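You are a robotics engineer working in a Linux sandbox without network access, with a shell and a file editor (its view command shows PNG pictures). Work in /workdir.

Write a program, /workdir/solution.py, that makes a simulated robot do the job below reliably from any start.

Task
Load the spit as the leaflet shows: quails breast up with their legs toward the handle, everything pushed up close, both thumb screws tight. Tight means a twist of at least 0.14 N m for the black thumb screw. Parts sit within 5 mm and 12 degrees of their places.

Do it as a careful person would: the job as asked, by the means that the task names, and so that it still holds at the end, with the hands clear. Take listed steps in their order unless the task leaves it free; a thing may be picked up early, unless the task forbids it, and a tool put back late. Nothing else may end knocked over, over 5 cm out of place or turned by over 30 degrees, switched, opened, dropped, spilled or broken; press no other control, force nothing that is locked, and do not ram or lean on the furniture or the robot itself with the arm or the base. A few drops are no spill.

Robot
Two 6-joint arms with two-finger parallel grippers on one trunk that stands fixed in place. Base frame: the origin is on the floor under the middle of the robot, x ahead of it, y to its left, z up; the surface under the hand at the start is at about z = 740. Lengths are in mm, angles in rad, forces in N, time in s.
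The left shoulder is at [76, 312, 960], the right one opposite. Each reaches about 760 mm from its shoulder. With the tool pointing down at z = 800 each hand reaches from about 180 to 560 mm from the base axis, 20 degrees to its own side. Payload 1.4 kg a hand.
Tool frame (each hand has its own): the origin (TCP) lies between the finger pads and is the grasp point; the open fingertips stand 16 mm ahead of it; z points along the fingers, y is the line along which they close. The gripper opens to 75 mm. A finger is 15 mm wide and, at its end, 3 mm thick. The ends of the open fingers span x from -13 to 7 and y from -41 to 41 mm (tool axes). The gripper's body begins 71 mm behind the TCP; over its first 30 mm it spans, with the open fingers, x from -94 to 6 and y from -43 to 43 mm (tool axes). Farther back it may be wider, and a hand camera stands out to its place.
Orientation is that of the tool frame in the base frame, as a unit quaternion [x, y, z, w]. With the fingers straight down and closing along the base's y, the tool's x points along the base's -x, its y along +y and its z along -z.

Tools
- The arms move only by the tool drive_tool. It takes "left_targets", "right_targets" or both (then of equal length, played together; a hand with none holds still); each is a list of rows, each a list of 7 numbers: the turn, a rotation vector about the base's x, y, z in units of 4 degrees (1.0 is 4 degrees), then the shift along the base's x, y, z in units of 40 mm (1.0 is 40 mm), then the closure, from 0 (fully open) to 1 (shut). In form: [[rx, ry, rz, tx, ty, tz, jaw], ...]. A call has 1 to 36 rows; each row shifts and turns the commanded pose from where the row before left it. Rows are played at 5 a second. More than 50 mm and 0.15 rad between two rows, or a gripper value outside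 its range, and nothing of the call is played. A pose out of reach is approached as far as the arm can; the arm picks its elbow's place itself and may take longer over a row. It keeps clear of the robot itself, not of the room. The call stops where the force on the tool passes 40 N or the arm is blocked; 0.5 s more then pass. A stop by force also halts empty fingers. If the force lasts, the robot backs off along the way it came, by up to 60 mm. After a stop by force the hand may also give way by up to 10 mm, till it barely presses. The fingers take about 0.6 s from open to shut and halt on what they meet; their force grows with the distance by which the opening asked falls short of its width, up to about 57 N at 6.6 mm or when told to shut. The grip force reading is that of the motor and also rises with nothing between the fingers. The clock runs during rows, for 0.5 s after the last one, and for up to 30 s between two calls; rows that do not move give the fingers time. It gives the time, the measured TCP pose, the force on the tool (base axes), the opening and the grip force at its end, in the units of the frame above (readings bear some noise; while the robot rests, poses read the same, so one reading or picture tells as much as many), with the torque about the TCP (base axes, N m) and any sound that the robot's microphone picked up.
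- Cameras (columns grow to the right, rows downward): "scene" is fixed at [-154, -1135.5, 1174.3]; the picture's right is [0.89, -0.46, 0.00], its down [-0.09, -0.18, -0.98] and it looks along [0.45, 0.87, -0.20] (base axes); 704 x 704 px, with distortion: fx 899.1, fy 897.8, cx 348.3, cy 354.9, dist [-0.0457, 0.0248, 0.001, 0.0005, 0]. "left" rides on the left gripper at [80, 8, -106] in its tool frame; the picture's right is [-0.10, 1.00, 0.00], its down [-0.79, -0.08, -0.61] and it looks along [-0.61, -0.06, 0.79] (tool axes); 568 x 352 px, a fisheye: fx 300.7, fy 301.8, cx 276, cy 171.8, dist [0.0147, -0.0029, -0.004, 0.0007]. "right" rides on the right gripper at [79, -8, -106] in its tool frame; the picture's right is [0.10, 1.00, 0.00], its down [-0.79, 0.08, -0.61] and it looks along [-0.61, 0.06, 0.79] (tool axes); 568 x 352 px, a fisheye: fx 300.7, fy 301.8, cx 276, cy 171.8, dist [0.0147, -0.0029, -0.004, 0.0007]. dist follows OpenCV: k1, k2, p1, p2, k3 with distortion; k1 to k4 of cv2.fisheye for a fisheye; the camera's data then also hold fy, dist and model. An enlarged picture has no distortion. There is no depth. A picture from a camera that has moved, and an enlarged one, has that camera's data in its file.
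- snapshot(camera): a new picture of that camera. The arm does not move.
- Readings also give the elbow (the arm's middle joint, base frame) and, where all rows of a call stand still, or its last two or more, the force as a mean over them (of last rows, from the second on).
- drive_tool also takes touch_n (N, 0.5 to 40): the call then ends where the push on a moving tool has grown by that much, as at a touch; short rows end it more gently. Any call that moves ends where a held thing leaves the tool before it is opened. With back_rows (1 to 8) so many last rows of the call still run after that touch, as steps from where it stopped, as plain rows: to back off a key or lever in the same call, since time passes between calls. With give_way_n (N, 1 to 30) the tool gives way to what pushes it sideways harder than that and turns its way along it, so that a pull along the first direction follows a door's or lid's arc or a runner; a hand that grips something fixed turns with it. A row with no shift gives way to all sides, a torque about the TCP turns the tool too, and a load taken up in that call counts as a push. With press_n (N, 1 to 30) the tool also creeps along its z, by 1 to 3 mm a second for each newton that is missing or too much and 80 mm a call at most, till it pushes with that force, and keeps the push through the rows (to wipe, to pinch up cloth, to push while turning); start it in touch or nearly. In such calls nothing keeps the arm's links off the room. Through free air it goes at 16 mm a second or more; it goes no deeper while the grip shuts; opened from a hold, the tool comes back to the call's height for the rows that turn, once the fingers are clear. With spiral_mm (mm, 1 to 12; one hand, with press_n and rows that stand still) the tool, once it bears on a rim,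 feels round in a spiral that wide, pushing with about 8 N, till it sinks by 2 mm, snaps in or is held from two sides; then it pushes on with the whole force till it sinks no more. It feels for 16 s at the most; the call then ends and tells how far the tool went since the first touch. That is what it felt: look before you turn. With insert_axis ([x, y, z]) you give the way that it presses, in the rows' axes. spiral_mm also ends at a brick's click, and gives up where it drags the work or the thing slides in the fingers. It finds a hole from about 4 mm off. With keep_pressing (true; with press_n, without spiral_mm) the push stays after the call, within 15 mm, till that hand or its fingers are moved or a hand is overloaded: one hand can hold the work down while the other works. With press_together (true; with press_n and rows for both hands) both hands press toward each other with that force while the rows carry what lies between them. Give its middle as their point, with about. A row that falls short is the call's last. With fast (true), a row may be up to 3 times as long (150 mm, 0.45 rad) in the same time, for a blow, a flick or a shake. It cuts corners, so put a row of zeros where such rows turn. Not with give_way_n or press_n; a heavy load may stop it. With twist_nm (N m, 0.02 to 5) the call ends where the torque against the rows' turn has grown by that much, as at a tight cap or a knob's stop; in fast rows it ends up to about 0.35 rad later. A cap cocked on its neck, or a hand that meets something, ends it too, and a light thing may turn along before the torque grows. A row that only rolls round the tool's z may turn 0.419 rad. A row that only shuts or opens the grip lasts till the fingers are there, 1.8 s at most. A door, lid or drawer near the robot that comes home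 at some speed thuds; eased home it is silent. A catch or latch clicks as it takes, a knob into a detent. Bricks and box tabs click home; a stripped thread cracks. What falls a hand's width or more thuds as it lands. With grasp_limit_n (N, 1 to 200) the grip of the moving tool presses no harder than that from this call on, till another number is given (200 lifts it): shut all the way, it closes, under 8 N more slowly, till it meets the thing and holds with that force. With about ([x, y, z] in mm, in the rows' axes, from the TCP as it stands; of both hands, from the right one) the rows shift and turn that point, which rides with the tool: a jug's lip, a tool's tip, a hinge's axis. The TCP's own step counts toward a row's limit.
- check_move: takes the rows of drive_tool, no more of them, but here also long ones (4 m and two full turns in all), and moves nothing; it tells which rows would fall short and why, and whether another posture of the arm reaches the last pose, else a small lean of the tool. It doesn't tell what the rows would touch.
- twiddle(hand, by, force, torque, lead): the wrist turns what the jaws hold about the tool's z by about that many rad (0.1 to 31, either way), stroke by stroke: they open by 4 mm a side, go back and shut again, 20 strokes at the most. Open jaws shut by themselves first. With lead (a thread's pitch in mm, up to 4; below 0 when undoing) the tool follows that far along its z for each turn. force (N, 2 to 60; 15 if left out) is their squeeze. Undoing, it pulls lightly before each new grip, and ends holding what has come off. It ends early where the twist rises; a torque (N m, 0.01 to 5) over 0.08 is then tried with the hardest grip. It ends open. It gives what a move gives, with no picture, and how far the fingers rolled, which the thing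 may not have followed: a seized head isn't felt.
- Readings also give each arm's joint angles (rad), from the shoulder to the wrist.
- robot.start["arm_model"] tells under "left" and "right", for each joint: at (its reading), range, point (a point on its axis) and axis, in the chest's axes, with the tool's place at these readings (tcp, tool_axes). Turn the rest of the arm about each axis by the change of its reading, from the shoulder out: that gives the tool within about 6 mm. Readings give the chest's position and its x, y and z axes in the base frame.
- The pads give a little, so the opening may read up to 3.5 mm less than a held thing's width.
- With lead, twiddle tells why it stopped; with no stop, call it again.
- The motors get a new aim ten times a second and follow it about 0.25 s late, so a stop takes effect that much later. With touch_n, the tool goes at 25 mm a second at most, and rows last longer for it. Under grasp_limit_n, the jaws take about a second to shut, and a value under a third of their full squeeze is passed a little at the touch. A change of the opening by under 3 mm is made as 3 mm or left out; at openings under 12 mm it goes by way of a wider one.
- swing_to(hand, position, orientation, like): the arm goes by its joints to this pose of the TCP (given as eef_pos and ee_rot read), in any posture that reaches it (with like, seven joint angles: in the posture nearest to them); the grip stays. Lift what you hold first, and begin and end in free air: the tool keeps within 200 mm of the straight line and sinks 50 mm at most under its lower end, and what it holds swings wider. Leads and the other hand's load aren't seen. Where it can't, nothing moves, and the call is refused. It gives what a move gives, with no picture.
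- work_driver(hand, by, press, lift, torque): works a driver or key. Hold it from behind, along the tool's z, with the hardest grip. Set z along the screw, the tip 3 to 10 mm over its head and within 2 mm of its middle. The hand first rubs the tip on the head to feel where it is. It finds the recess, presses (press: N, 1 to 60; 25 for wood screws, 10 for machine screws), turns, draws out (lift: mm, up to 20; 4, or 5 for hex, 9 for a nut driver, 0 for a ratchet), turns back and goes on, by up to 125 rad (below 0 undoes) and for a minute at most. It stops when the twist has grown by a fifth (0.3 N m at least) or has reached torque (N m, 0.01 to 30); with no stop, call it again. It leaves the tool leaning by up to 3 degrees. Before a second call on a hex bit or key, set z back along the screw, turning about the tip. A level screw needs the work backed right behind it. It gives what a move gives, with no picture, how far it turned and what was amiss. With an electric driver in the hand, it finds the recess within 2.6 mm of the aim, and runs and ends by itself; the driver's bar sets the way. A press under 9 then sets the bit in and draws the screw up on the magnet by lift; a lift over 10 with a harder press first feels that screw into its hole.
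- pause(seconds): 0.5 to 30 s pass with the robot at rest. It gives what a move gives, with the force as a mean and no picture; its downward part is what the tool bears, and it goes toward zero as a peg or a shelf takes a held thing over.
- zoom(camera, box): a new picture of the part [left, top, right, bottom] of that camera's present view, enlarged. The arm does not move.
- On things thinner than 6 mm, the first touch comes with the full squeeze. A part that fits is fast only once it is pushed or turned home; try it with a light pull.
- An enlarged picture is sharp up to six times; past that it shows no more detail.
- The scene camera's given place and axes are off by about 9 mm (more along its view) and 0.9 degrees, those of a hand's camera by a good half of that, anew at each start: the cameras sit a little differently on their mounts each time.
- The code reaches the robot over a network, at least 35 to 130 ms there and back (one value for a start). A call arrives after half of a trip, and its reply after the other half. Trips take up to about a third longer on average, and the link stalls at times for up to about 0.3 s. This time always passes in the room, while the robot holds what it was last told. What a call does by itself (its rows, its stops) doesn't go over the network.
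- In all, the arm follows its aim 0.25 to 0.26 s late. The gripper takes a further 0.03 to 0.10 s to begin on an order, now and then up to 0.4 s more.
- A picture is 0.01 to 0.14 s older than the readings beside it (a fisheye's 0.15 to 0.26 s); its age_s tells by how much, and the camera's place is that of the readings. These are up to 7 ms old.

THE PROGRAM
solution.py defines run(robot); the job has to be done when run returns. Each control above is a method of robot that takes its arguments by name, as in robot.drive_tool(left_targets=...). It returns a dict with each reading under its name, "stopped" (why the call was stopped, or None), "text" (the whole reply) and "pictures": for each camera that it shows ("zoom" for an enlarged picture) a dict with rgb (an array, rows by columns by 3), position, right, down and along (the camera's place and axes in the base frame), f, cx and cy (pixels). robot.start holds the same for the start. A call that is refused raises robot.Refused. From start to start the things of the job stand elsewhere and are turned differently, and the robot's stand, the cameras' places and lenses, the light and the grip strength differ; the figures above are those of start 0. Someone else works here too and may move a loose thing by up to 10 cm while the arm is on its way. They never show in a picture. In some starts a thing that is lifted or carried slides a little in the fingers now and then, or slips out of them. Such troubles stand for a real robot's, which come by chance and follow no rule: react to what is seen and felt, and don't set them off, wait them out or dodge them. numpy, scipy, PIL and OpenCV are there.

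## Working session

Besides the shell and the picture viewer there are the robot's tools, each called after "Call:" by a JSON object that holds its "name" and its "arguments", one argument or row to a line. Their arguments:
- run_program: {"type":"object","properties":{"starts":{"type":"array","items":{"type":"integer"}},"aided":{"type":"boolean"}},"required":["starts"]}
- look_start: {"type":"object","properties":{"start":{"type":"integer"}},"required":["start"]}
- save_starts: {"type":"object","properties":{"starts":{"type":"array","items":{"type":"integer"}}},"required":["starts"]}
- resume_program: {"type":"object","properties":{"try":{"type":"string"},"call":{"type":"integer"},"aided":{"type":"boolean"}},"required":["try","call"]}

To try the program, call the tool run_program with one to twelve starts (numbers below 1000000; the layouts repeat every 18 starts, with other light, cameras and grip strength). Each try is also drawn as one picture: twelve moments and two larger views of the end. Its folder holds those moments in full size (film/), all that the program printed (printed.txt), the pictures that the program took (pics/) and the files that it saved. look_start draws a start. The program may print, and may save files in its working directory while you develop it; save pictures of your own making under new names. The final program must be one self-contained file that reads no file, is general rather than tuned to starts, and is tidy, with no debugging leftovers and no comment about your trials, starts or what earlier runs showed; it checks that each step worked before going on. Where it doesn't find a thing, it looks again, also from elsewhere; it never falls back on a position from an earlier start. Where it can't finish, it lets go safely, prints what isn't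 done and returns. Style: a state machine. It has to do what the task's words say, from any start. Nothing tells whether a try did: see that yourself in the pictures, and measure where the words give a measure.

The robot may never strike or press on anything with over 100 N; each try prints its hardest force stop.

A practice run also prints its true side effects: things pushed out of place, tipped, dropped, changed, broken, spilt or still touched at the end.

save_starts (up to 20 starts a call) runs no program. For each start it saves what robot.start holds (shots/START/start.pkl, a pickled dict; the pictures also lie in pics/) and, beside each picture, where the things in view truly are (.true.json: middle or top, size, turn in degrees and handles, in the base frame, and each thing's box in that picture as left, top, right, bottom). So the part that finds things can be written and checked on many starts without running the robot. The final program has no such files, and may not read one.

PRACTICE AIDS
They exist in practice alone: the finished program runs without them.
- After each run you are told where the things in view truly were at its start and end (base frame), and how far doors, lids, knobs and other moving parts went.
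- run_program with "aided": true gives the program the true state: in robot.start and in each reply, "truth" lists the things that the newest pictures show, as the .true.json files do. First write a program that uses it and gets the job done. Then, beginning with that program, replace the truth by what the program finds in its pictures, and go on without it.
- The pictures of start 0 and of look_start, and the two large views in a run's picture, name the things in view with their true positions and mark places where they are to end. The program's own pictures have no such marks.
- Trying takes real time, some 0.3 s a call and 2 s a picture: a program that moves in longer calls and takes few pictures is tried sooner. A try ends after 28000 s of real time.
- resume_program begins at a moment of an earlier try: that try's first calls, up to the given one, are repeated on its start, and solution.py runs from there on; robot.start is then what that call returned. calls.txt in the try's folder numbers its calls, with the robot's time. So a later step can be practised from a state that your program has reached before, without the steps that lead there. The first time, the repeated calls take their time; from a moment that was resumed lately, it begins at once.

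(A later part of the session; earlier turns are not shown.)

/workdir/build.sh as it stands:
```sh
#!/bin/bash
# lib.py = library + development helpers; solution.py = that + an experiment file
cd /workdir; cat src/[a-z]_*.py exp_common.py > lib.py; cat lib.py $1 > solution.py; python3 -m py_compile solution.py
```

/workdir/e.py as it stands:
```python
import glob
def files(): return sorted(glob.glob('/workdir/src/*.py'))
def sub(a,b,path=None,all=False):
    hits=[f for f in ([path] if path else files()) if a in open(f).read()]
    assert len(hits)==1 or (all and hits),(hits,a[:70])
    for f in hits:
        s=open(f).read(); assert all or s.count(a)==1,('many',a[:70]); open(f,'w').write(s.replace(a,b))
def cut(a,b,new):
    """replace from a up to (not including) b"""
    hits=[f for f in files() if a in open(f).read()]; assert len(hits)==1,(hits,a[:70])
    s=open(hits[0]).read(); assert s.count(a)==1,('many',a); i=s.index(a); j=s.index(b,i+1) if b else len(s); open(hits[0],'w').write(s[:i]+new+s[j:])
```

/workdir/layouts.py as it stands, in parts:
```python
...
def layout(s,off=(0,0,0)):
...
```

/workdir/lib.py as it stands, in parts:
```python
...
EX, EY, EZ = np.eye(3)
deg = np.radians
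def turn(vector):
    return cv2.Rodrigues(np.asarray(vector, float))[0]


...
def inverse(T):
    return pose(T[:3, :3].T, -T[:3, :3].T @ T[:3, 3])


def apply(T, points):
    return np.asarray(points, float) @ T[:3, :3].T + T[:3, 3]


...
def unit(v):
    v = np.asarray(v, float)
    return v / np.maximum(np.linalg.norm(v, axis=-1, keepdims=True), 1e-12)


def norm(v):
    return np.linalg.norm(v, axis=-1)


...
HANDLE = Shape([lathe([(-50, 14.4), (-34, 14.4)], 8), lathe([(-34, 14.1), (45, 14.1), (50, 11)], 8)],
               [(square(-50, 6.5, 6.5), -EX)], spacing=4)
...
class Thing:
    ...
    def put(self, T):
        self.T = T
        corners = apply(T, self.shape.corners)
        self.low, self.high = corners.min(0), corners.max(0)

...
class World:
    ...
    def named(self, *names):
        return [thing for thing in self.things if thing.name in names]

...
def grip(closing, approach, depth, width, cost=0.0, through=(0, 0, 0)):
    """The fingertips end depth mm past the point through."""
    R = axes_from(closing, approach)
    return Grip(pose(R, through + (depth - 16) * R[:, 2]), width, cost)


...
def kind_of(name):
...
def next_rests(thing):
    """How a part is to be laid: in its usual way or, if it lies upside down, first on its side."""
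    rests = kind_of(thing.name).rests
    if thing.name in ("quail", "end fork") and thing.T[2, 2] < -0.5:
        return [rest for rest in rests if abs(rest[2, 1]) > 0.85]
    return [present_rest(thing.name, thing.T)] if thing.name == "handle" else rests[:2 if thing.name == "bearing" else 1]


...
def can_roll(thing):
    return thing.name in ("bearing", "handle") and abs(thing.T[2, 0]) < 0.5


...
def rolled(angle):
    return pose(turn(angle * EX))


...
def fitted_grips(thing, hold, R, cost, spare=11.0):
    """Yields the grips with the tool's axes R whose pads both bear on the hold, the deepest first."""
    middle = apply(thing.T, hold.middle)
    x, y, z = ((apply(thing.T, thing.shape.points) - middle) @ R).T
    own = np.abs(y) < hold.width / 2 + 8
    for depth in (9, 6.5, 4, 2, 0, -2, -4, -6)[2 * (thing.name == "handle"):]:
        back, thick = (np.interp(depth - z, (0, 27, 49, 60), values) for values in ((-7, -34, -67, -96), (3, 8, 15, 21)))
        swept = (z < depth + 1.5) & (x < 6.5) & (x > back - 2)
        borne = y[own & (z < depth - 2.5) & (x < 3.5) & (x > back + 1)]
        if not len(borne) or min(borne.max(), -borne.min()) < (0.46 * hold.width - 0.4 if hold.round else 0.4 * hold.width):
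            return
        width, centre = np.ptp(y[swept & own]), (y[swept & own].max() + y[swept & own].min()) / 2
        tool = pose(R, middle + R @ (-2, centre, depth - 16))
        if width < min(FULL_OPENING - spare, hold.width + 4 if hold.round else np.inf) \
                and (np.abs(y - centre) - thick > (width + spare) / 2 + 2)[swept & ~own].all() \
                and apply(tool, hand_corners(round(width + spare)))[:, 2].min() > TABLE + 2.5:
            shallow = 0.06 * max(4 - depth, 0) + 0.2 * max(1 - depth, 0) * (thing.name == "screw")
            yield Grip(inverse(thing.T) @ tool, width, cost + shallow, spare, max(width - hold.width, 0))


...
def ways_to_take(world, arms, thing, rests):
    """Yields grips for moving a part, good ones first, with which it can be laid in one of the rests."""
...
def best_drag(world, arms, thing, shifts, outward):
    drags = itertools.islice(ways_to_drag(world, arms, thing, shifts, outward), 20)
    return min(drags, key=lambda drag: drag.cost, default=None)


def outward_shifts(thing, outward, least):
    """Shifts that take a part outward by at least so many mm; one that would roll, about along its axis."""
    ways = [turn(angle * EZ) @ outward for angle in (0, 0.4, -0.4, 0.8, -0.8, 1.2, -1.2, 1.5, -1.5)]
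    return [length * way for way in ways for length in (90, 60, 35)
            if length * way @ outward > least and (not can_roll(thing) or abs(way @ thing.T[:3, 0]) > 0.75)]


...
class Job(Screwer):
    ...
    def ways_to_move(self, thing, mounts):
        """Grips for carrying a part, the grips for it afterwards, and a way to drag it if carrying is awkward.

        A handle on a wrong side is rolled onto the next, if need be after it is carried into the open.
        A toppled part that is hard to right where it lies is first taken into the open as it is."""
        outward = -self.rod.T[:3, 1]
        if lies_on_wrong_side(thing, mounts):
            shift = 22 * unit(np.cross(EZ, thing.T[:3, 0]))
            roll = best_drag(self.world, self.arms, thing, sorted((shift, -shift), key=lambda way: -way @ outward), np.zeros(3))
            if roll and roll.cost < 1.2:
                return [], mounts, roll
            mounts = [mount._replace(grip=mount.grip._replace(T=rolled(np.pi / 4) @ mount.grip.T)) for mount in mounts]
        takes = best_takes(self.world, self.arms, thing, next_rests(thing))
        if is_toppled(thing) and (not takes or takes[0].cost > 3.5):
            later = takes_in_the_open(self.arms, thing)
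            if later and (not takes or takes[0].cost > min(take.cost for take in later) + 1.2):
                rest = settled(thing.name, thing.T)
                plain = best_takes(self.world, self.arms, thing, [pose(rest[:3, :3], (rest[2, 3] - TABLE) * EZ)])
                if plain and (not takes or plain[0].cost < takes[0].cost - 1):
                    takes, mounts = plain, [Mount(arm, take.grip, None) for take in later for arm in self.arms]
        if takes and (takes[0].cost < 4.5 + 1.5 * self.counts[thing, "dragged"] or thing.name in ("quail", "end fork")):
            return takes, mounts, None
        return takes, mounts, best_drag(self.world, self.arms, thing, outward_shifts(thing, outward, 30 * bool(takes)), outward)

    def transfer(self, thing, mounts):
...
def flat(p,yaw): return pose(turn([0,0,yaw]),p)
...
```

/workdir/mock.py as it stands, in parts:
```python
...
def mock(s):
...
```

```bash
cd /workdir && ./S 054 53 200 520 210; echo ......; grep -n "handle" runs/054_start53/log.txt | grep -v "fit_at_spot\|take_stock\|best_mount" | awk -F: '$1>500' | sed "s/\['_run_module_as_main', '_run_code', '<module>', //" | cut -c1-210 | head -70
```

```text
 200   slide left 7.6/14.5 r[-0.5 -0.4 -0.1] d[1.6 -1.5 1.3] 0.0
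 204   dragged end fork left [590.8 -5.1 781.8] x[-0.0 57.3 -0.0] z[53.2 0.0 -21.3] [-90.0 -0.2 0.0] [511.8 -3.6 751.9]
 212   observe end fork 0.78 [520.0 -4.2 751.8] y-36.5 r[1.6 0.5 8.4] d[6.2 5.4 -0.0] TRUE [538, -14, 756] y-36 t0
 213 STATE clear bearing
 219   observe handle 0.72 [629.3 -146.4 755.3] y101.3 r[1.2 -0.8 0.6] d[-0.3 0.2 2.1] TRUE [634, -146, 753] y101 t0
 219   socket []
 222   socket [11.6 37.8]
 226   last_look handle 0.79 [626.4 -146.3 753.3] y101.4 r[0.2 0.1 0.0] d[0.8 1.7 -2.9] TRUE [634, -146, 753] y101 t0
 230   settle miss 4.0 r[0.5 0.1 0.2] d[3.3 0.7 2.0] drag
 237   slide right 8.7/14.5 r[0.1 -0.3 -0.1] d[1.5 -0.6 0.0] 0.0
 241   dragged handle right [625.5 -148.7 784.7] x[-51.2 0.0 -25.8] z[25.2 12.1 -50.0] [-2.4 -34.9 0.0] [630.5 -173.3 753.3]
 249   observe handle 0.51 [633.9 -164.8 755.0] y103.1 r[0.0 -1.3 3.8] d[7.7 -2.3 4.8] TRUE [637, -149, 753] y102 t0
 249   socket []
 252   socket []
 253 STATE clear bearing
 259   observe handle 0.67 [631.5 -152.8 758.9] y101.7 r[0.2 1.0 -2.9] d[12.6 2.8 3.0] TRUE [637, -149, 753] y102 t0
 259   socket []
 262   socket [37.0 63.4]
 266   last_look handle 0.76 [629.7 -149.6 754.7] y102.0 r[0.2 0.3 -0.6] d[3.5 -0.9 -2.2] TRUE [637, -149, 753] y102 t0
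 270   settle miss 4.2 r[0.9 0.5 0.3] d[1.8 0.1 3.4] drag
 276   slide right 9.8/14.5 r[0.1 -0.5 -0.2] d[2.2 -1.2 0.1] 0.0
 280   dragged handle right [628.4 -155.0 786.1] x[-51.2 0.0 -25.8] z[25.2 12.1 -50.0] [-6.2 -89.8 0.0] [638.8 -235.8 753.3]
 288   observe handle 0.09 [647.7 -237.6 757.6] y96.7 r[1.7 -4.6 -3.4] d[-3.6 -2.9 9.0] TRUE [642, -154, 753] y103 t0
 288   observe handle 0.22 [648.0 -205.8 759.9] y102.6 r[-0.5 -0.2 1.3] d[15.8 -3.4 5.8] TRUE [642, -154, 753] y103 t0
 288 TROUBLE Missing the handle is not where it was 'clear', 'transfer', 'observe']
 294   observe handle 0.63 [636.9 -157.8 759.9] y102.4 r[-0.1 0.7 -3.3] d[-5.9 4.5 3.2] TRUE [642, -154, 753] y103 t0
 294   socket [31.5 38.2]
 297   socket [34.1 46.8]
 298 STATE clear bearing
 304   observe handle 0.66 [636.3 -157.0 759.6] y102.6 r[0.1 1.1 0.8] d[0.7 1.8 -3.4] TRUE [642, -154, 753] y103 t0
 304   socket []
 307   socket [44.1 55.0]
 311   last_look handle 0.83 [632.9 -151.1 754.2] y102.7 r[0.1 0.7 0.4] d[6.8 -3.3 -1.2] TRUE [642, -154, 753] y103 t0
 315   settle miss 2.7 r[0.5 1.1 0.4] d[-1.3 -0.2 -1.3] drag
 321   slide right 9.2/14.5 r[0.1 -0.3 -0.2] d[1.6 -1.2 0.6] 0.0
 325   dragged handle right [632.8 -161.5 785.9] x[-48.7 0.0 -30.2] z[27.6 23.2 -44.6] [-6.2 -89.8 0.0] [644.7 -239.0 753.3]
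 332   observe handle 0.36 [644.5 -226.4 760.0] y103.1 r[-0.1 1.2 -2.8] d[12.3 6.7 2.4] TRUE [642, -187, 753] y105 t45
 332   socket [19.6 9.8]
 335   socket [22.0 12.3]
 336 STATE clear bearing
 342   observe handle 0.60 [637.6 -191.5 759.6] y105.0 r[-0.7 0.4 -2.6] d[10.6 -4.6 1.1] TRUE [642, -187, 753] y105 t45
 342   socket []
 345   socket [38.5 30.3]
 345   transfer right c4.2 [-45.4 18.6 2.1] x[53.5 16.4 -12.5] z[14.9 -54.7 -8.3] to [400.0 -60.0 754.1] x[-57.3 0.0 0.0] z[0.0 47.8 31.7] 0.6s
 349   last_look handle 0.87 [635.3 -184.6 755.4] y105.3 r[0.2 0.4 0.2] d[7.5 0.7 -1.5] TRUE [642, -187, 753] y105 t45
 356 TROUBLE Trouble the fingers did not get hold of the handle ['clear', 'transfer', 'lift', 'take', 'failure']
 356 STATE recover bearing
 370   observe handle 0.81 [641.9 -182.0 755.2] y114.1 r[0.7 6.6 6.3] d[8.2 -4.3 3.4] TRUE [648, -182, 753] y114 t45
 370   socket []
 373   socket [45.0 10.1]
 374 STATE clear bearing
 380   observe handle 0.60 [642.7 -185.2 750.1] y113.8 r[0.5 0.2 -0.6] d[-3.4 -2.2 -3.3] TRUE [648, -182, 753] y114 t45
 380   socket []
 383   socket [25.4 25.2]
 387   last_look handle 0.76 [644.1 -182.4 753.0] y114.2 r[-0.4 0.1 0.4] d[1.8 -1.1 2.6] TRUE [648, -182, 753] y114 t45
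 397   slide right 7.6/14.5 r[0.4 -1.7 0.1] d[6.5 1.8 0.3] 0.0
 401   dragged handle right [637.6 -185.2 782.4] x[-50.0 0.0 -28.0] z[28.0 0.0 -50.0] [-12.8 32.6 0.0] [631.3 -160.1 753.3]
 408   observe handle 0.64 [636.5 -161.3 750.4] y113.7 r[1.8 0.0 -0.2] d[-3.2 -5.0 1.0] TRUE [641, -159, 753] y114 t45
 408   socket []
 411   socket []
 412 STATE clear bearing
 418   observe handle 0.59 [636.8 -161.9 749.4] y113.8 r[-0.3 0.1 0.0] d[-0.8 -2.4 -1.5] TRUE [641, -159, 753] y114 t45
 418   socket []
 421   socket []
 425   last_look handle 0.73 [637.0 -159.3 752.1] y113.8 r[-0.2 0.2 -0.1] d[2.0 -0.9 1.4] TRUE [641, -159, 753] y114 t45
 433   slide right 6.7/14.5 r[0.1 -0.5 -0.1] d[2.1 0.4 0.2] 0.0
 437   dragged handle right [631.6 -161.8 782.1] x[-50.0 0.0 -28.0] z[28.0 0.0 -50.0] [-4.1 -59.9 0.0] [643.3 -206.7 753.3]
 445   observe handle 0.53 [634.6 -210.6 749.9] y113.6 r[-1.3 0.0 -0.0] d[-0.1 9.5 -3.4] TRUE [638, -207, 753] y114 t45
 445   socket []
 448   socket [38.7 46.1]
 449 STATE clear bearing
 455   observe handle 0.62 [633.5 -210.2 751.1] y113.7 r[2.8 0.2 0.0] d[0.6 0.4 -0.8] TRUE [638, -207, 753] y114 t45
 455   socket []
 458   socket [32.7 37.8]
 462   last_look handle 0.78 [633.0 -208.8 753.4] y113.8 r[-0.5 -0.3 0.1] d[1.3 -0.3 1.0] TRUE [638, -207, 753] y114 t45
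 469   slide right 7.8/14.5 r[0.0 -0.6 0.0] d[2.5 -0.2 0.2] 0.0
 473   dragged handle right [629.3 -219.9 773.7] x[-52.0 23.6 -4.2] z[23.7 49.3 -17.0] [-20.2 -8.8 0.0] [619.3 -211.4 753.3]
 481   observe handle 0.73 [632.6 -208.2 758.0] y114.2 r[0.1 -0.5 0.5] d[-2.3 -12.9 -6.2] TRUE [639, -207, 753] y114 t45
 481   socket [80.9 32.9]
 482 STATE clear bearing
 488   observe handle 0.75 [633.7 -208.5 758.2] y113.7 r[0.0 1.2 0.5] d[-1.2 -1.7 2.6] TRUE [639, -207, 753] y114 t45
 488   socket [80.8 32.6]
 488   transfer right c3.4 [-40.5 -3.8 13.4] x[57.3 -0.6 2.0] z[2.1 15.4 -55.1] to [400.0 -60.0 754.1] x[-57.3 0.0 0.0] z[-0.0 -31.7 47.8] 0.1s
 493   last_look handle 0.86 [634.2 -206.8 755.7] y113.5 r[-0.2 -0.4 -0.7] d[0.8 -0.9 -0.2] TRUE [639, -207, 753] y114 t45
 499 TROUBLE Trouble the fingers did not get hold of the handle ['clear', 'transfer', 'lift', 'take', 'failure']
 499 STATE recover bearing
 512   observe handle 0.09 [639.3 -199.3 760.0] y107.4 r[-2.7 5.3 -3.5] d[5.6 -9.4 -2.6] TRUE [686, -186, 753] y113 t90
 512   socket []
 515   socket [10.1 3.7]
 516 STATE clear bearing
......
625:1399 STATE clear handle
627:1399 STATE fetch handle
628:1405   observe handle 0.62 [680.6 -190.4 757.8] y-67.1 r[0.5 -0.5 0.1] d[13.2 0.5 2.8] TRUE [686, -186, 753] y113 t90
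630:1405   observe handle 0.75 [680.5 -186.4 755.2] y113.0 r[-0.4 -0.4 0.1] d[3.7 -1.4 -2.5] TRUE [686, -186, 753] y113 t90
633:1409   last_look handle 0.81 [679.3 -185.7 754.5] y114.3 r[0.6 -1.0 1.3] d[0.9 1.3 0.5] TRUE [686, -186, 753] y113 t90
635:1421   dragged handle right [675.0 -188.4 784.1] x[-45.6 0.0 -34.7] z[33.9 12.3 -44.6] [-20.3 -8.6 0.0] [667.7 -189.4 753.3]
636:1428   observe handle 0.90 [673.8 -189.3 757.1] y111.6 r[-0.5 0.5 -0.9] d[-2.2 -6.6 -1.3] TRUE [680, -188, 753] y112 t45
640:1432   last_look handle 0.81 [672.8 -188.1 753.9] y111.8 r[0.6 -0.1 0.2] d[0.7 2.3 0.9] TRUE [680, -188, 753] y112 t45
642:1448   dragged handle right [669.2 -190.4 784.8] x[-45.6 0.0 -34.7] z[33.9 12.3 -44.6] [-6.2 -89.8 0.0] [683.7 -264.2 753.3]
643:1456   observe handle 0.42 [670.3 -270.0 750.6] y111.8 r[-1.4 0.9 -0.8] d[-0.4 -8.4 12.2] TRUE [671, -269, 753] y111 t45
646:1456   observe handle 0.80 [665.6 -269.6 755.9] y110.4 r[-0.1 -2.4 1.5] d[2.1 -0.7 -0.8] TRUE [671, -269, 753] y111 t45
650:1460   last_look handle 0.95 [665.5 -268.5 755.3] y111.1 r[0.4 -0.3 1.3] d[0.5 1.2 0.2] TRUE [671, -269, 753] y111 t45
651:1465 TROUBLE Trouble the fingers did not get hold of the handle ['fetch', 'transfer', 'lift', 'take', 'failure']
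653:1465 STATE recover handle
654:1477   observe handle 0.81 [674.9 -266.7 757.3] y107.1 r[0.4 -3.2 -1.5] d[-1.1 -4.2 8.3] TRUE [682, -265, 753] y107 t45
658:1478 STATE clear handle
660:1478 STATE fetch handle
661:1484   observe handle 0.81 [675.7 -266.3 756.8] y107.0 r[-0.3 0.2 -0.4] d[-0.6 1.6 1.1] TRUE [682, -265, 753] y107 t45
666:1488   last_look handle 0.90 [675.4 -267.0 754.2] y106.7 r[0.3 0.2 -0.5] d[-1.3 1.0 -1.8] TRUE [682, -265, 753] y107 t45
667:1493 TROUBLE Trouble the fingers did not get hold of the handle ['fetch', 'transfer', 'lift', 'take', 'failure']
669:1493 STATE recover handle
670:1506   observe handle 0.24 [683.5 -264.6 758.3] y95.2 r[-3.0 -9.2 -7.6] d[-1.4 -2.1 7.1] TRUE [703, -265, 753] y94 t45
675:1507 STATE clear handle
677:1507 STATE fetch handle
678:1513   observe handle 0.72 [697.0 -263.9 754.1] y94.6 r[-0.6 -0.1 0.5] d[0.7 -0.1 -0.4] TRUE [703, -265, 753] y94 t45
684:1520   last_look handle 0.86 [696.2 -263.0 754.1] y95.1 r[0.5 0.4 0.3] d[0.9 1.0 -0.3] TRUE [703, -265, 753] y94 t45
685:1528 TROUBLE Trouble the fingers did not get hold of the handle ['fetch', 'transfer', 'lift', 'take', 'failure']
687:1528 STATE recover handle
688:1541   observe handle 0.80 [708.5 -264.0 756.6] y75.7 r[0.4 -13.0 -13.7] d[-1.0 -5.9 10.0] TRUE [714, -263, 753] y76 t45
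692:1542 STATE clear handle
694:1542 STATE fetch handle
695:1548   observe handle 0.83 [708.3 -262.8 755.2] y75.6 r[0.6 -0.0 -0.2] d[0.3 1.4 -0.5] TRUE [714, -263, 753] y76 t45
701:1555   last_look handle 0.92 [707.7 -263.3 753.8] y74.8 r[0.0 -0.1 -1.1] d[-0.9 0.7 -1.1] TRUE [714, -263, 753] y76 t45
702:1562 TROUBLE Trouble the fingers did not get hold of the handle ['fetch', 'transfer', 'lift', 'take', 'failure']
704:1562 STATE recover handle
705:1574   observe handle 0.13 [719.5 -263.2 757.4] y88.6 r[3.1 11.4 6.8] d[2.2 -4.7 9.6] TRUE [763, -262, 753] y94 t135
707:1574 TROUBLE Missing the handle is not where it was 'recover', 'observe']
708:1589   identify 5 [762.0 -254.0] 1 0.68 handle [757.8 -261.8 753.2] x[-4.0 57.2 -0.3] z[-0.3 0.3 57.3] TRUE [763, -262, 753] y94 t135
710:1590 STATE clear handle
712:1590 STATE fetch handle
713:1596   observe handle 0.50 [757.5 -261.3 755.2] y94.5 r[-0.2 -0.9 0.4] d[0.5 0.3 2.0] TRUE [763, -262, 753] y94 t135
718:1604   last_look handle 0.86 [757.3 -259.5 754.1] y94.0 r[0.6 0.3 -0.9] d[1.9 0.5 -0.5] TRUE [763, -262, 753] y94 t135
720:1618   dragged handle right [749.2 -264.4 779.8] x[-0.3 53.3 21.1] z[47.3 12.1 -30.0] [-41.9 43.0 0.0] [735.2 -227.3 753.3]
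721:1627   observe handle 0.31 [748.3 -240.8 755.4] y93.0 r[1.8 -0.0 -3.0] d[-14.6 -9.9 -6.9] TRUE [766, -257, 753] y91 t135
728:1635   last_look handle 0.73 [759.9 -252.6 752.6] y92.4 r[0.6 0.2 0.7] d[5.4 -0.6 -1.7] TRUE [766, -257, 753] y91 t135
730:1650   dragged handle right [752.6 -258.7 780.2] x[0.0 57.3 -0.0] z[43.0 -0.0 -37.8] [-32.4 -84.0 0.0] [746.0 -335.1 753.3]
731:1657   observe handle 0.41 [732.7 -333.3 751.4] y90.9 r[1.0 0.9 -1.0] d[2.3 10.7 8.0] TRUE [737, -334, 753] y91 t135
737:1664   last_look handle 0.72 [731.3 -330.9 754.2] y91.9 r[0.2 -0.1 0.2] d[3.2 -0.5 -0.4] TRUE [737, -334, 753] y91 t135
739:1676   dragged handle right [723.7 -334.9 782.9] x[13.8 54.5 11.1] z[36.0 -0.0 -44.6] [-22.0 -0.6 0.0] [715.2 -333.4 753.3]
740:1684   observe handle 0.75 [721.8 -334.7 755.6] y91.0 r[-0.7 0.6 -1.4] d[-1.6 -6.3 -3.0] TRUE [728, -334, 753] y91 t90
745:1691   last_look handle 0.80 [722.5 -332.7 754.1] y91.2 r[0.3 0.1 0.2] d[2.0 0.3 -0.1] TRUE [728, -334, 753] y91 t90
748:1706   dragged handle right [715.9 -335.4 781.7] x[-0.0 57.3 -0.0] z[36.0 0.0 -44.6] [-22.0 -0.4 0.0] [703.5 -333.0 753.3]
749:1713   observe handle 0.71 [713.1 -333.8 756.5] y90.9 r[0.2 0.7 -1.2] d[-1.1 -3.2 -9.6] TRUE [721, -334, 753] y90 t45
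754:1720   last_look handle 0.65 [715.4 -329.7 753.8] y91.2 r[0.1 -0.3 -0.1] d[4.1 0.9 -0.9] TRUE [721, -334, 753] y90 t45
756:1732   dragged handle right [707.7 -334.6 782.1] x[-0.0 57.3 -0.0] z[36.0 0.0 -44.6] [-22.0 -0.3 0.0] [697.9 -331.2 753.3]
757:1740   observe handle 0.76 [704.3 -332.9 756.4] y90.4 r[-0.2 0.8 1.7] d[-2.0 6.4 -3.1] TRUE [711, -334, 753] y90 t0
762:1747   last_look handle 0.68 [705.5 -330.2 753.6] y91.0 r[0.4 0.5 -0.6] d[2.7 -0.1 0.9] TRUE [711, -334, 753] y90 t0
764:1758   dragged handle right [698.7 -333.7 782.0] x[-0.0 57.3 -0.0] z[36.0 0.0 -44.6] [-22.0 -0.2 0.0] [692.2 -332.9 753.3]
765:1765   observe handle 0.76 [694.7 -332.8 756.3] y90.5 r[-0.0 0.3 1.1] d[0.1 3.9 -0.4] TRUE [702, -333, 753] y90 t45
771:1772   last_look handle 0.78 [696.5 -336.2 755.7] y90.3 r[0.4 0.4 0.7] d[-3.4 1.3 -0.5] TRUE [702, -333, 753] y90 t45
772:1776 TROUBLE Trouble the fingers did not get hold of the handle ['fetch', 'transfer', 'lift', 'take', 'failure']
774:1776 STATE recover handle
775:1788   observe handle 0.71 [708.3 -337.8 758.2] y74.4 r[-0.1 -11.0 11.8] d[-5.0 11.4 6.1] TRUE [717, -338, 753] y73 t45
779:1789 STATE clear handle
781:1789 STATE fetch handle
782:1795   observe handle 0.72 [708.4 -337.2 757.0] y73.8 r[0.4 -0.9 -0.1] d[-0.4 -0.2 -2.7] TRUE [717, -338, 753] y73 t45
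788:1803   last_look handle 0.94 [710.8 -334.0 754.9] y72.2 r[-0.3 -3.0 -0.7] d[3.4 0.1 -0.1] TRUE [717, -338, 753] y73 t45
789:1810 TROUBLE Trouble the fingers did not get hold of the handle ['fetch', 'transfer', 'lift', 'take', 'failure']
791:1810 STATE recover handle
792:1822   observe handle 0.73 [711.4 -333.7 756.9] y89.3 r[-0.5 10.9 -11.0] d[3.8 1.8 -1.2] TRUE [719, -334, 753] y89 t90
```

```bash
cd /workdir && ls runs/054_start53 | grep -v "^f[0-9]" ; ls runs/054_start53/film
```

```text
calls.txt
film
film.png
lag.txt
log.txt
pics
printed.txt
solution.py
00_0s.png
01_52s.png
02_172s.png
03_275s.png
04_545s.png
05_833s.png
06_1138s.png
07_1404s.png
08_1924s.png
09_2368s.png
10_3067s.png
11_3345s.png
```

View /workdir/runs/054_start53/film.png

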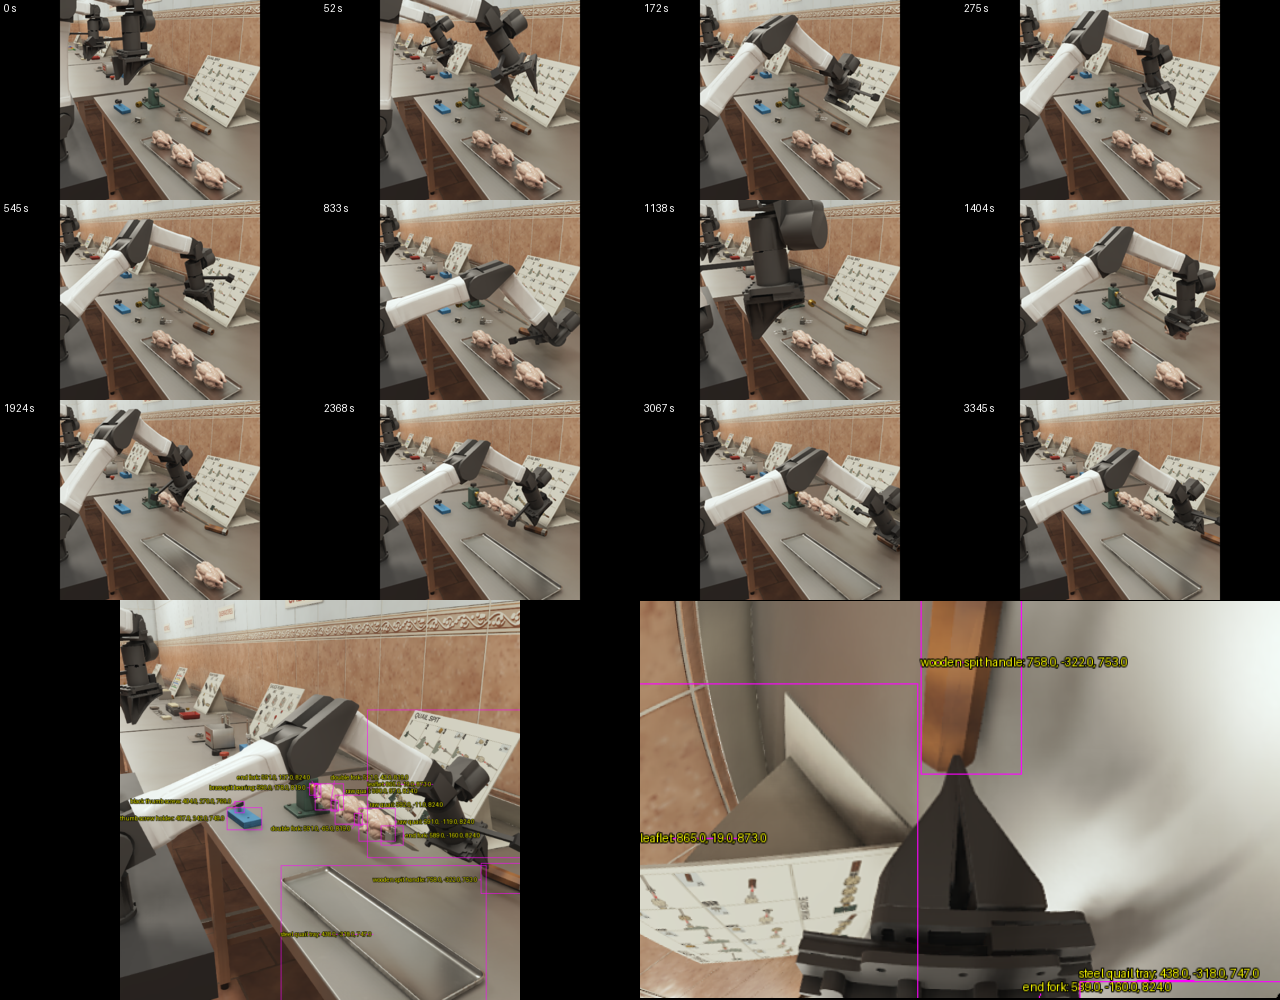

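```bash
cd /workdir && for r in 050_start35 049_start17 ; do echo == $r; grep "handle" runs/$r/log.txt 2>/dev/null| grep "dragged\|TROUBLE\|took\|let_go\|last_look" | sed "s/\['_run_module_as_main', '_run_code', '<module>', //" | cut -c1-190 | head -30; done; ls runs | grep "start17$\|start35$"
```

```text
== 050_start35
 290   last_look handle 0.78 [624.4 -145.6 751.0] y102.0 r[-0.0 -0.5 0.6] d[1.7 2.8 -4.2] TRUE [634, -146, 753] y101 t0
 303   dragged handle left [616.8 -146.0 774.7] x[0.0 -57.3 0.0] z[55.9 0.0 -12.5] [-24.4 25.1 0.0] [612.6 -120.3 753.3]
 331   last_look handle 0.75 [606.7 -126.3 754.2] y101.9 r[0.8 0.3 0.2] d[-1.1 2.2 -0.1] TRUE [614, -126, 753] y102 t0
 342   dragged handle right [598.4 -125.5 776.2] x[-0.0 57.3 -0.0] z[53.2 0.0 -21.3] [-21.5 -4.5 0.0] [596.7 -130.7 753.3]
 361   last_look handle 0.88 [598.8 -130.1 752.1] y101.3 r[0.2 -0.2 0.0] d[-2.9 3.0 0.5] TRUE [607, -128, 753] y101 t45
 373   dragged handle right [591.3 -126.0 777.9] x[-0.0 -57.3 -0.0] z[48.8 -0.0 -30.0] [-62.8 64.5 0.0] [564.7 -65.1 753.3]
1279   last_look handle 0.80 [542.4 -79.6 754.0] y105.7 r[-0.5 -0.2 -0.3] d[-2.0 1.0 -0.2] TRUE [547, -77, 753] y106 t45
1284   took right handle 25.8 [38.2 12.7 6.1] x[-56.8 -6.6 -3.2] z[7.3 -51.2 -24.6]
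1291   let_go handle [250.6 -187.2 -64.2] x[0.1 57.3 -0.2] z[47.6 -0.0 31.8]
1308   last_look handle 0.74 [402.6 -58.3 755.3] y0.2 r[-0.3 -0.3 0.5] d[0.8 1.6 -0.4] TRUE [407, -60, 753] y0 t45
1312   took right handle 26.0 [8.0 6.4 6.4] x[-57.3 0.0 0.0] z[0.0 -40.5 -40.5]
1335   let_go handle [427.5 -0.4 -1.0] x[57.3 -0.5 0.2] z[-0.5 -57.3 0.2]
== 049_start17
 326 TROUBLE Trouble the fingers do not touch the handle ['<module>', 'clear', 'transfer', 'drag', 'failure']
 360 TROUBLE Trouble the fingers do not touch the handle ['<module>', 'clear', 'transfer', 'drag', 'failure']
 396 TROUBLE Trouble the fingers do not touch the handle ['<module>', 'clear', 'transfer', 'drag', 'failure']
 441   dragged handle left [606.5 -106.1 774.7] x[0.0 -57.3 0.0] z[53.2 0.0 -21.3] [-62.6 64.6 0.0] [579.8 -68.4 753.3]
 448 TROUBLE Missing the handle is not where it was 'clear', 'transfer', 'observe']
 481   dragged handle right [603.1 -131.4 776.1] x[11.6 -56.0 -3.7] z[53.4 12.2 -17.0] [-41.8 43.1 0.0] [593.6 -109.6 753.3]
 517   dragged handle right [568.8 -109.3 783.6] x[-0.0 57.3 -0.0] z[28.0 -0.0 -50.0] [-21.7 -3.9 0.0] [558.6 -114.1 753.3]
 547 TROUBLE Trouble the fingers did not get hold of the handle ['clear', 'transfer', 'lift', 'take', 'failure']
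 587   dragged handle right [583.2 -104.6 778.1] x[-0.0 57.3 -0.0] z[48.8 0.0 -30.0] [-21.7 -3.7 0.0] [579.1 -108.9 753.3]
1463 TROUBLE Trouble the fingers do not touch the handle ['<module>', 'fetch', 'transfer', 'drag', 'failure']
1503   dragged handle right [577.5 -108.0 773.4] x[-0.0 57.3 -0.0] z[53.2 0.0 -21.3] [-62.6 64.6 0.0] [552.7 -44.4 753.3]
1521   took right handle 26.1 [0.2 10.7 5.7] x[-56.7 -7.6 -4.0] z[8.6 -50.0 -26.6]
1529   let_go handle [251.7 -183.9 -62.6] x[0.1 57.3 0.4] z[48.1 -0.3 31.2]
1553   took right handle 26.1 [8.0 6.4 6.4] x[-57.3 0.0 0.0] z[0.0 -40.5 -40.5]
1577   let_go handle [430.3 0.1 -0.1] x[57.3 -0.0 -0.2] z[-0.0 -57.3 0.1]
039_start17
045_start17
046_start17
048_start17
049_start17
050_start35
```

```bash
cd /workdir && cat > t62.py <<'E'
from layouts import *
import lib
j=layout(17); arms=j.arms
for yaw in (0,45,75,90,105,135):
    print('yaw',yaw)
    for y in (-150,-270,-340):
        row=[]
        for x in (540,580,620,660,700,740):
            t=Thing('handle',HANDLE,flat([x,y,753.3],deg(yaw)))
            W=World(); W.things=[t]
            takes=list(itertools.islice(ways_to_take(W,arms,t,next_rests(t)),40))
            def depth(k): 
                T=k.grip.T; tip=apply(T,16*EZ); hs=[np.array(h.middle) for h in kind_of('handle').holds]
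                h=min(hs,key=lambda m:norm((apply(inverse(T),m))[:2]-(2,0))); return round(16-apply(inverse(T),h)[2])
            best={}
            for k in takes: best[depth(k)]=min(best.get(depth(k),9),k.cost)
            row.append(' '.join('%d:%.1f'%(d,c) for d,c in sorted(best.items(),reverse=True)[:2]).ljust(15))
        print(y,'|'.join(row),flush=True)
E
timeout 500 python t62.py
```

```text
yaw 0
-150 4:0.4 2:1.1    |4:0.5 2:1.3    |4:0.7 2:1.5    |4:0.9 2:2.5    |4:1.2 0:2.7    |4:2.1 -4:3.5   
-270 4:0.3 2:1.1    |4:0.4 2:1.1    |4:0.5 2:1.3    |4:0.7 2:2.2    |4:0.9 2:2.9    |4:1.6 -4:3.4   
-340 4:0.3 2:1.1    |4:0.4 2:1.1    |4:0.5 2:1.3    |4:0.7 2:2.2    |4:0.9 2:3.0    |4:1.6 -4:3.4   
yaw 45
-150 4:0.4 2:1.2    |4:0.5 2:1.5    |4:0.7 2:1.5    |4:1.1 2:1.6    |4:1.7 2:2.4    |4:3.0 2:2.8    
-270 4:0.3 2:1.2    |4:0.4 2:1.2    |4:0.7 2:1.5    |4:1.0 2:1.5    |4:1.6 2:2.1    |4:3.0 2:2.8    
-340 4:0.3 2:1.2    |4:0.5 2:1.2    |4:0.8 2:1.5    |4:1.2 2:1.5    |4:1.8 2:2.2    |2:3.1 -2:3.9   
yaw 75
-150 4:0.4 2:1.1    |4:0.5 2:1.1    |4:1.0 2:1.1    |4:1.7 2:1.6    |2:3.3 0:3.1    |               
-270 4:0.3 2:1.1    |4:0.6 2:1.1    |4:0.9 2:1.1    |4:1.7 2:1.8    |2:3.2 0:3.1    |               
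-340 4:0.3 2:1.1    |4:0.6 2:1.1    |4:1.1 2:1.4    |2:2.5 0:2.5    |-2:3.8 -4:3.3  |               
yaw 90
-150 4:0.4 0:1.3    |4:0.8 2:1.4    |4:1.7 2:1.7    |2:2.3 0:2.6    |-2:3.7 -4:4.1  |               
-270 4:0.3 -2:1.3   |4:0.7 2:1.5    |4:1.7 2:1.6    |2:2.4 0:2.8    |-2:3.8 -4:3.6  |               
-340 4:0.3          |4:0.7 2:1.7    |4:2.2 2:1.6    |2:2.4 0:2.3    |-2:3.6 -4:3.7  |               
yaw 105
-150 4:0.4 2:1.1    |4:1.0 2:1.5    |4:2.7 2:2.0    |0:3.0 -2:2.3   |-2:3.9 -4:4.0  |               
-270 4:0.3 2:1.1    |4:0.6 2:1.1    |4:1.1 2:1.3    |4:3.3 2:2.0    |-2:3.3 -4:3.6  |               
-340 4:0.3 2:1.1    |4:0.6 2:1.1    |4:0.9 2:1.1    |4:1.7 2:1.8    |4:3.8 2:2.7    |-2:4.3         
yaw 135
-150 4:0.4 2:1.2    |4:0.5 2:1.3    |4:1.1 2:1.5    |4:1.6 2:1.9    |2:3.2 0:2.8    |-2:4.2         
-270 4:0.3 2:1.2    |4:0.4 2:1.2    |4:0.8 2:1.5    |4:1.1 2:1.5    |4:1.8 2:2.2    |2:3.1 -2:3.8   
-340 4:0.3 2:1.2    |4:0.4 2:1.2    |4:0.7 2:1.5    |4:1.0 2:1.5    |4:1.6 2:2.1    |4:3.0 2:2.8    
```

```bash
cd /workdir && cat > ed21.py <<'E'
from e import *
sub('''    for depth in (9, 6.5, 4, 2, 0, -2, -4, -6)[2 * (thing.name == "handle"):]:''',
'''    for depth in (4,) if thing.name == "handle" else (9, 6.5, 4, 2, 0, -2, -4, -6):''')
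sub('''def outward_shifts(thing, outward, least):
    """Shifts that take a part outward by at least so many mm; one that would roll, about along its axis."""
    ways = [turn(angle * EZ) @ outward for angle in (0, 0.4, -0.4, 0.8, -0.8, 1.2, -1.2, 1.5, -1.5)]
    return [length * way for way in ways for length in (90, 60, 35)
            if length * way @ outward > least and (not can_roll(thing) or abs(way @ thing.T[:3, 0]) > 0.75)]
''','''def rolling_shifts(thing, outward, least):
    """Shifts that roll a handle onto its next side and go outward by at least so many mm."""
    shift = 22 * unit(np.cross(EZ, thing.T[:3, 0]))
    return sorted((way for way in (shift, -shift) if way @ outward > least), key=lambda way: -way @ outward)


def outward_shifts(thing, outward, least):
    """Shifts that take a part outward by at least so many mm; long ones, for a part that would roll, along its axis."""
    ways = [turn(angle * EZ) @ outward for angle in (0, 0.4, -0.4, 0.8, -0.8, 1.2, -1.2, 1.5, -1.5)]
    shifts = [length * way for way in ways for length in (90, 60, 35)
              if length * way @ outward > least and (not can_roll(thing) or abs(way @ thing.T[:3, 0]) > 0.75)]
    return shifts + (rolling_shifts(thing, outward, least) if thing.name == "handle" else [])
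''')
sub('''            shift = 22 * unit(np.cross(EZ, thing.T[:3, 0]))
            roll = best_drag(self.world, self.arms, thing, sorted((shift, -shift), key=lambda way: -way @ outward), np.zeros(3))
''','''            roll = best_drag(self.world, self.arms, thing, rolling_shifts(thing, outward, -10), np.zeros(3))
''')
sub('''        return takes, mounts, best_drag(self.world, self.arms, thing, outward_shifts(thing, outward, 30 * bool(takes)), outward)
''','''        drags = (best_drag(self.world, self.arms, thing, outward_shifts(thing, outward, least), outward)
                 for least in ((30,) if takes else (15, 0)))
        return takes, mounts, next(filter(None, drags), None)
''')
E
python ed21.py && ./build.sh exp9.py && cat > t63.py <<'E'
import sys
import mock as M
from mock import *
s=int(sys.argv[1]); name=sys.argv[2]
for spec in sys.argv[3:]:
    x,y,yaw,roll=map(float,spec.split(','))
    lay=M.layout
    def lay2(n):
        j=lay(n); h=j.world.named(name)[0]; h.put(flat([x,y,753.3],deg(yaw))@rolled(deg(roll))); return j
    M.layout=lay2; print('>>>',spec); M.mock(s); M.layout=lay
E
(timeout 560 python t63.py 17 handle 634,-146,101,0 648,-182,114,45 686,-186,113,0 > o1.txt 2>&1 &) ; timeout 560 python t63.py 17 handle 640,-146,92,0 720,-263,90,0 680,-100,95,45 > o2.txt 2>&1; grep -v "watch\|spike\|swing" o1.txt o2.txt | cut -c1-150
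```

```text
o1.txt:>>> 634,-146,101,0
o1.txt:== layout 17 [590. 190. 820.]
o1.txt:   DRAG
o1.txt:   transfer end fork [606.2  -3.1] -> [516.2  -3.1] clear 3s
o1.txt:   DRAG
o1.txt:   transfer handle [ 634. -146.] -> [ 625.  -225.3] clear 8s
o1.txt:   DRAG
o1.txt:   transfer handle [ 625.  -225.3] -> [ 614.2 -227.4] clear 3s
o1.txt:   DRAG
o1.txt:   transfer handle [ 614.2 -227.4] -> [ 599.2 -200.5] clear 3s
o1.txt:   DRAG
o1.txt:   transfer handle [ 599.2 -200.5] -> [ 588.4 -202.6] clear 2s
o1.txt:   lift cost 3.1 handle right transfer
o1.txt:   transfer handle [ 588.4 -202.6] -> [400. -60.] clear 1s
o1.txt:   lift cost 3.5 double fork left transfer
o1.txt:   transfer double fork [673.  79.] -> [505.  80.] clear 5s
o1.txt:   transfer bearing [509. 253.] -> [505. -60.] fetch 1s
o1.txt:   transfer end fork [575.  322.8] -> [505. -60.] fetch 2s
o1.txt:   transfer screw [417.4 366. ] -> [400. -60.] fetch 1s
o1.txt:   end None 9 2 changes 3 calls 705 rows 6577 pics 150 cpu 50 routes 182 5s
o1.txt:>>> 648,-182,114,45
o1.txt:== layout 17 [590. 190. 820.]
o1.txt:   DRAG
o1.txt:   transfer end fork [606.2  -3.1] -> [516.2  -3.1] clear 3s
o1.txt:   DRAG
o1.txt:   transfer handle [ 648. -182.] -> [ 638.  -186.5] clear 4s
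o1.txt:   DRAG
o1.txt:   transfer handle [ 638.  -186.5] -> [ 627.9 -190.9] clear 7s
o1.txt:   DRAG
o1.txt:   transfer handle [ 627.9 -190.9] -> [ 609.  -163.4] clear 4s
o1.txt:   DRAG
o1.txt:   transfer handle [ 609.  -163.4] -> [ 599.  -167.9] clear 3s
o1.txt:   DRAG
o1.txt:   transfer handle [ 599.  -167.9] -> [550.4 -97. ] clear 2s
o1.txt:   lift cost 3.5 double fork left transfer
o1.txt:   transfer double fork [673.  79.] -> [400. -60.] clear 2s
o1.txt:   transfer bearing [509. 253.] -> [505.  80.] fetch 2s
o1.txt:   transfer end fork [575.  322.8] -> [400. -60.] fetch 2s
o1.txt:   DRAG
o1.txt:   transfer handle [550.4 -97. ] -> [ 540.4 -101.5] fetch 2s
o1.txt:   transfer handle [ 540.4 -101.5] -> [400. -25.] fetch 1s
o1.txt:   transfer screw [417.4 366. ] -> [400. -60.] fetch 1s
o1.txt:   end None 9 2 changes 3 calls 727 rows 6618 pics 156 cpu 64 routes 190 4s
o1.txt:>>> 686,-186,113,0
o1.txt:== layout 17 [590. 190. 820.]
o1.txt:   DRAG
o1.txt:   transfer end fork [606.2  -3.1] -> [516.2  -3.1] clear 3s
o2.txt:>>> 640,-146,92,0
o2.txt:== layout 17 [590. 190. 820.]
o2.txt:   DRAG
o2.txt:   transfer end fork [606.2  -3.1] -> [516.2  -3.1] clear 3s
o2.txt:   DRAG
o2.txt:   transfer handle [ 640. -146.] -> [ 625.1 -229.3] clear 8s
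o2.txt:   DRAG
o2.txt:   transfer handle [ 625.1 -229.3] -> [ 614.1 -229.6] clear 3s
o2.txt:   lift cost 3.0 handle right transfer
o2.txt:   transfer handle [ 614.1 -229.6] -> [400. -60.] clear 1s
o2.txt:   lift cost 3.5 double fork left transfer
o2.txt:   transfer double fork [673.  79.] -> [505.  80.] clear 5s
o2.txt:   transfer bearing [509. 253.] -> [505. -60.] fetch 1s
o2.txt:   transfer end fork [575.  322.8] -> [505. -60.] fetch 2s
o2.txt:   transfer screw [417.4 366. ] -> [400. -60.] fetch 1s
o2.txt:   end None 9 2 changes 3 calls 679 rows 6373 pics 140 cpu 41 routes 170 4s
o2.txt:>>> 720,-263,90,0
o2.txt:== layout 17 [590. 190. 820.]
o2.txt:   DRAG
o2.txt:   transfer end fork [606.2  -3.1] -> [516.2  -3.1] clear 3s
o2.txt:   lift cost 3.5 double fork left transfer
o2.txt:   transfer double fork [673.  79.] -> [400. -60.] clear 2s
o2.txt:   transfer bearing [509. 253.] -> [505. -60.] fetch 1s
o2.txt:   transfer end fork [575.  322.8] -> [400. -60.] fetch 2s
o2.txt:   DRAG
o2.txt:   transfer handle [ 720. -263.] -> [ 709. -263.] fetch 2s
o2.txt:   DRAG
o2.txt:   transfer handle [ 709. -263.] -> [ 692.7 -346.9] fetch 2s
o2.txt:   DRAG
o2.txt:   transfer handle [ 692.7 -346.9] -> [ 681.7 -346.9] fetch 1s
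o2.txt:   DRAG
o2.txt:   transfer handle [ 681.7 -346.9] -> [ 665.4 -430.8] fetch 2s
o2.txt:   DRAG
o2.txt:   transfer handle [ 665.4 -430.8] -> [ 654.4 -430.8] fetch 1s
o2.txt:   DRAG
o2.txt:   transfer handle [ 654.4 -430.8] -> [ 638.1 -514.7] fetch 2s
o2.txt:   DRAG
o2.txt:   transfer handle [ 638.1 -514.7] -> [ 627.1 -514.7] fetch 1s
o2.txt:Trouble in state fetch: the handle does not come to lie within reach
o2.txt:   end recover 8 0 changes 3 calls 448 rows 3458 pics 108 cpu 30 routes 121 3s
o2.txt:>>> 680,-100,95,45
o2.txt:== layout 17 [590. 190. 820.]
o2.txt:   DRAG
o2.txt:   transfer end fork [606.2  -3.1] -> [516.2  -3.1] clear 3s
o2.txt:   lift cost 3.5 double fork left transfer
o2.txt:   transfer double fork [673.  79.] -> [400. -60.] clear 2s
o2.txt:   DRAG
o2.txt:   transfer handle [ 680. -100.] -> [ 671.5 -154.8] clear 4s
o2.txt:   DRAG
o2.txt:   transfer handle [ 671.5 -154.8] -> [ 660.5 -155.7] clear 3s
o2.txt:   DRAG
o2.txt:   transfer handle [ 660.5 -155.7] -> [ 652.  -210.5] clear 4s
o2.txt:   DRAG
o2.txt:   transfer handle [ 652.  -210.5] -> [ 641.  -211.4] clear 3s
o2.txt:   DRAG
o2.txt:   transfer handle [ 641.  -211.4] -> [ 628.2 -293.6] clear 3s
o2.txt:   lift cost 3.6 handle right transfer
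o2.txt:   transfer handle [ 628.2 -293.6] -> [ 540. -305.] clear 2s
o2.txt:   transfer bearing [509. 253.] -> [505. -60.] fetch 1s
o2.txt:   transfer end fork [575.  322.8] -> [400. -60.] fetch 2s
o2.txt:   transfer screw [417.4 366. ] -> [400. -60.] fetch 1s
o2.txt:   end None 9 2 changes 3 calls 713 rows 6587 pics 155 cpu 50 routes 185 4s
```

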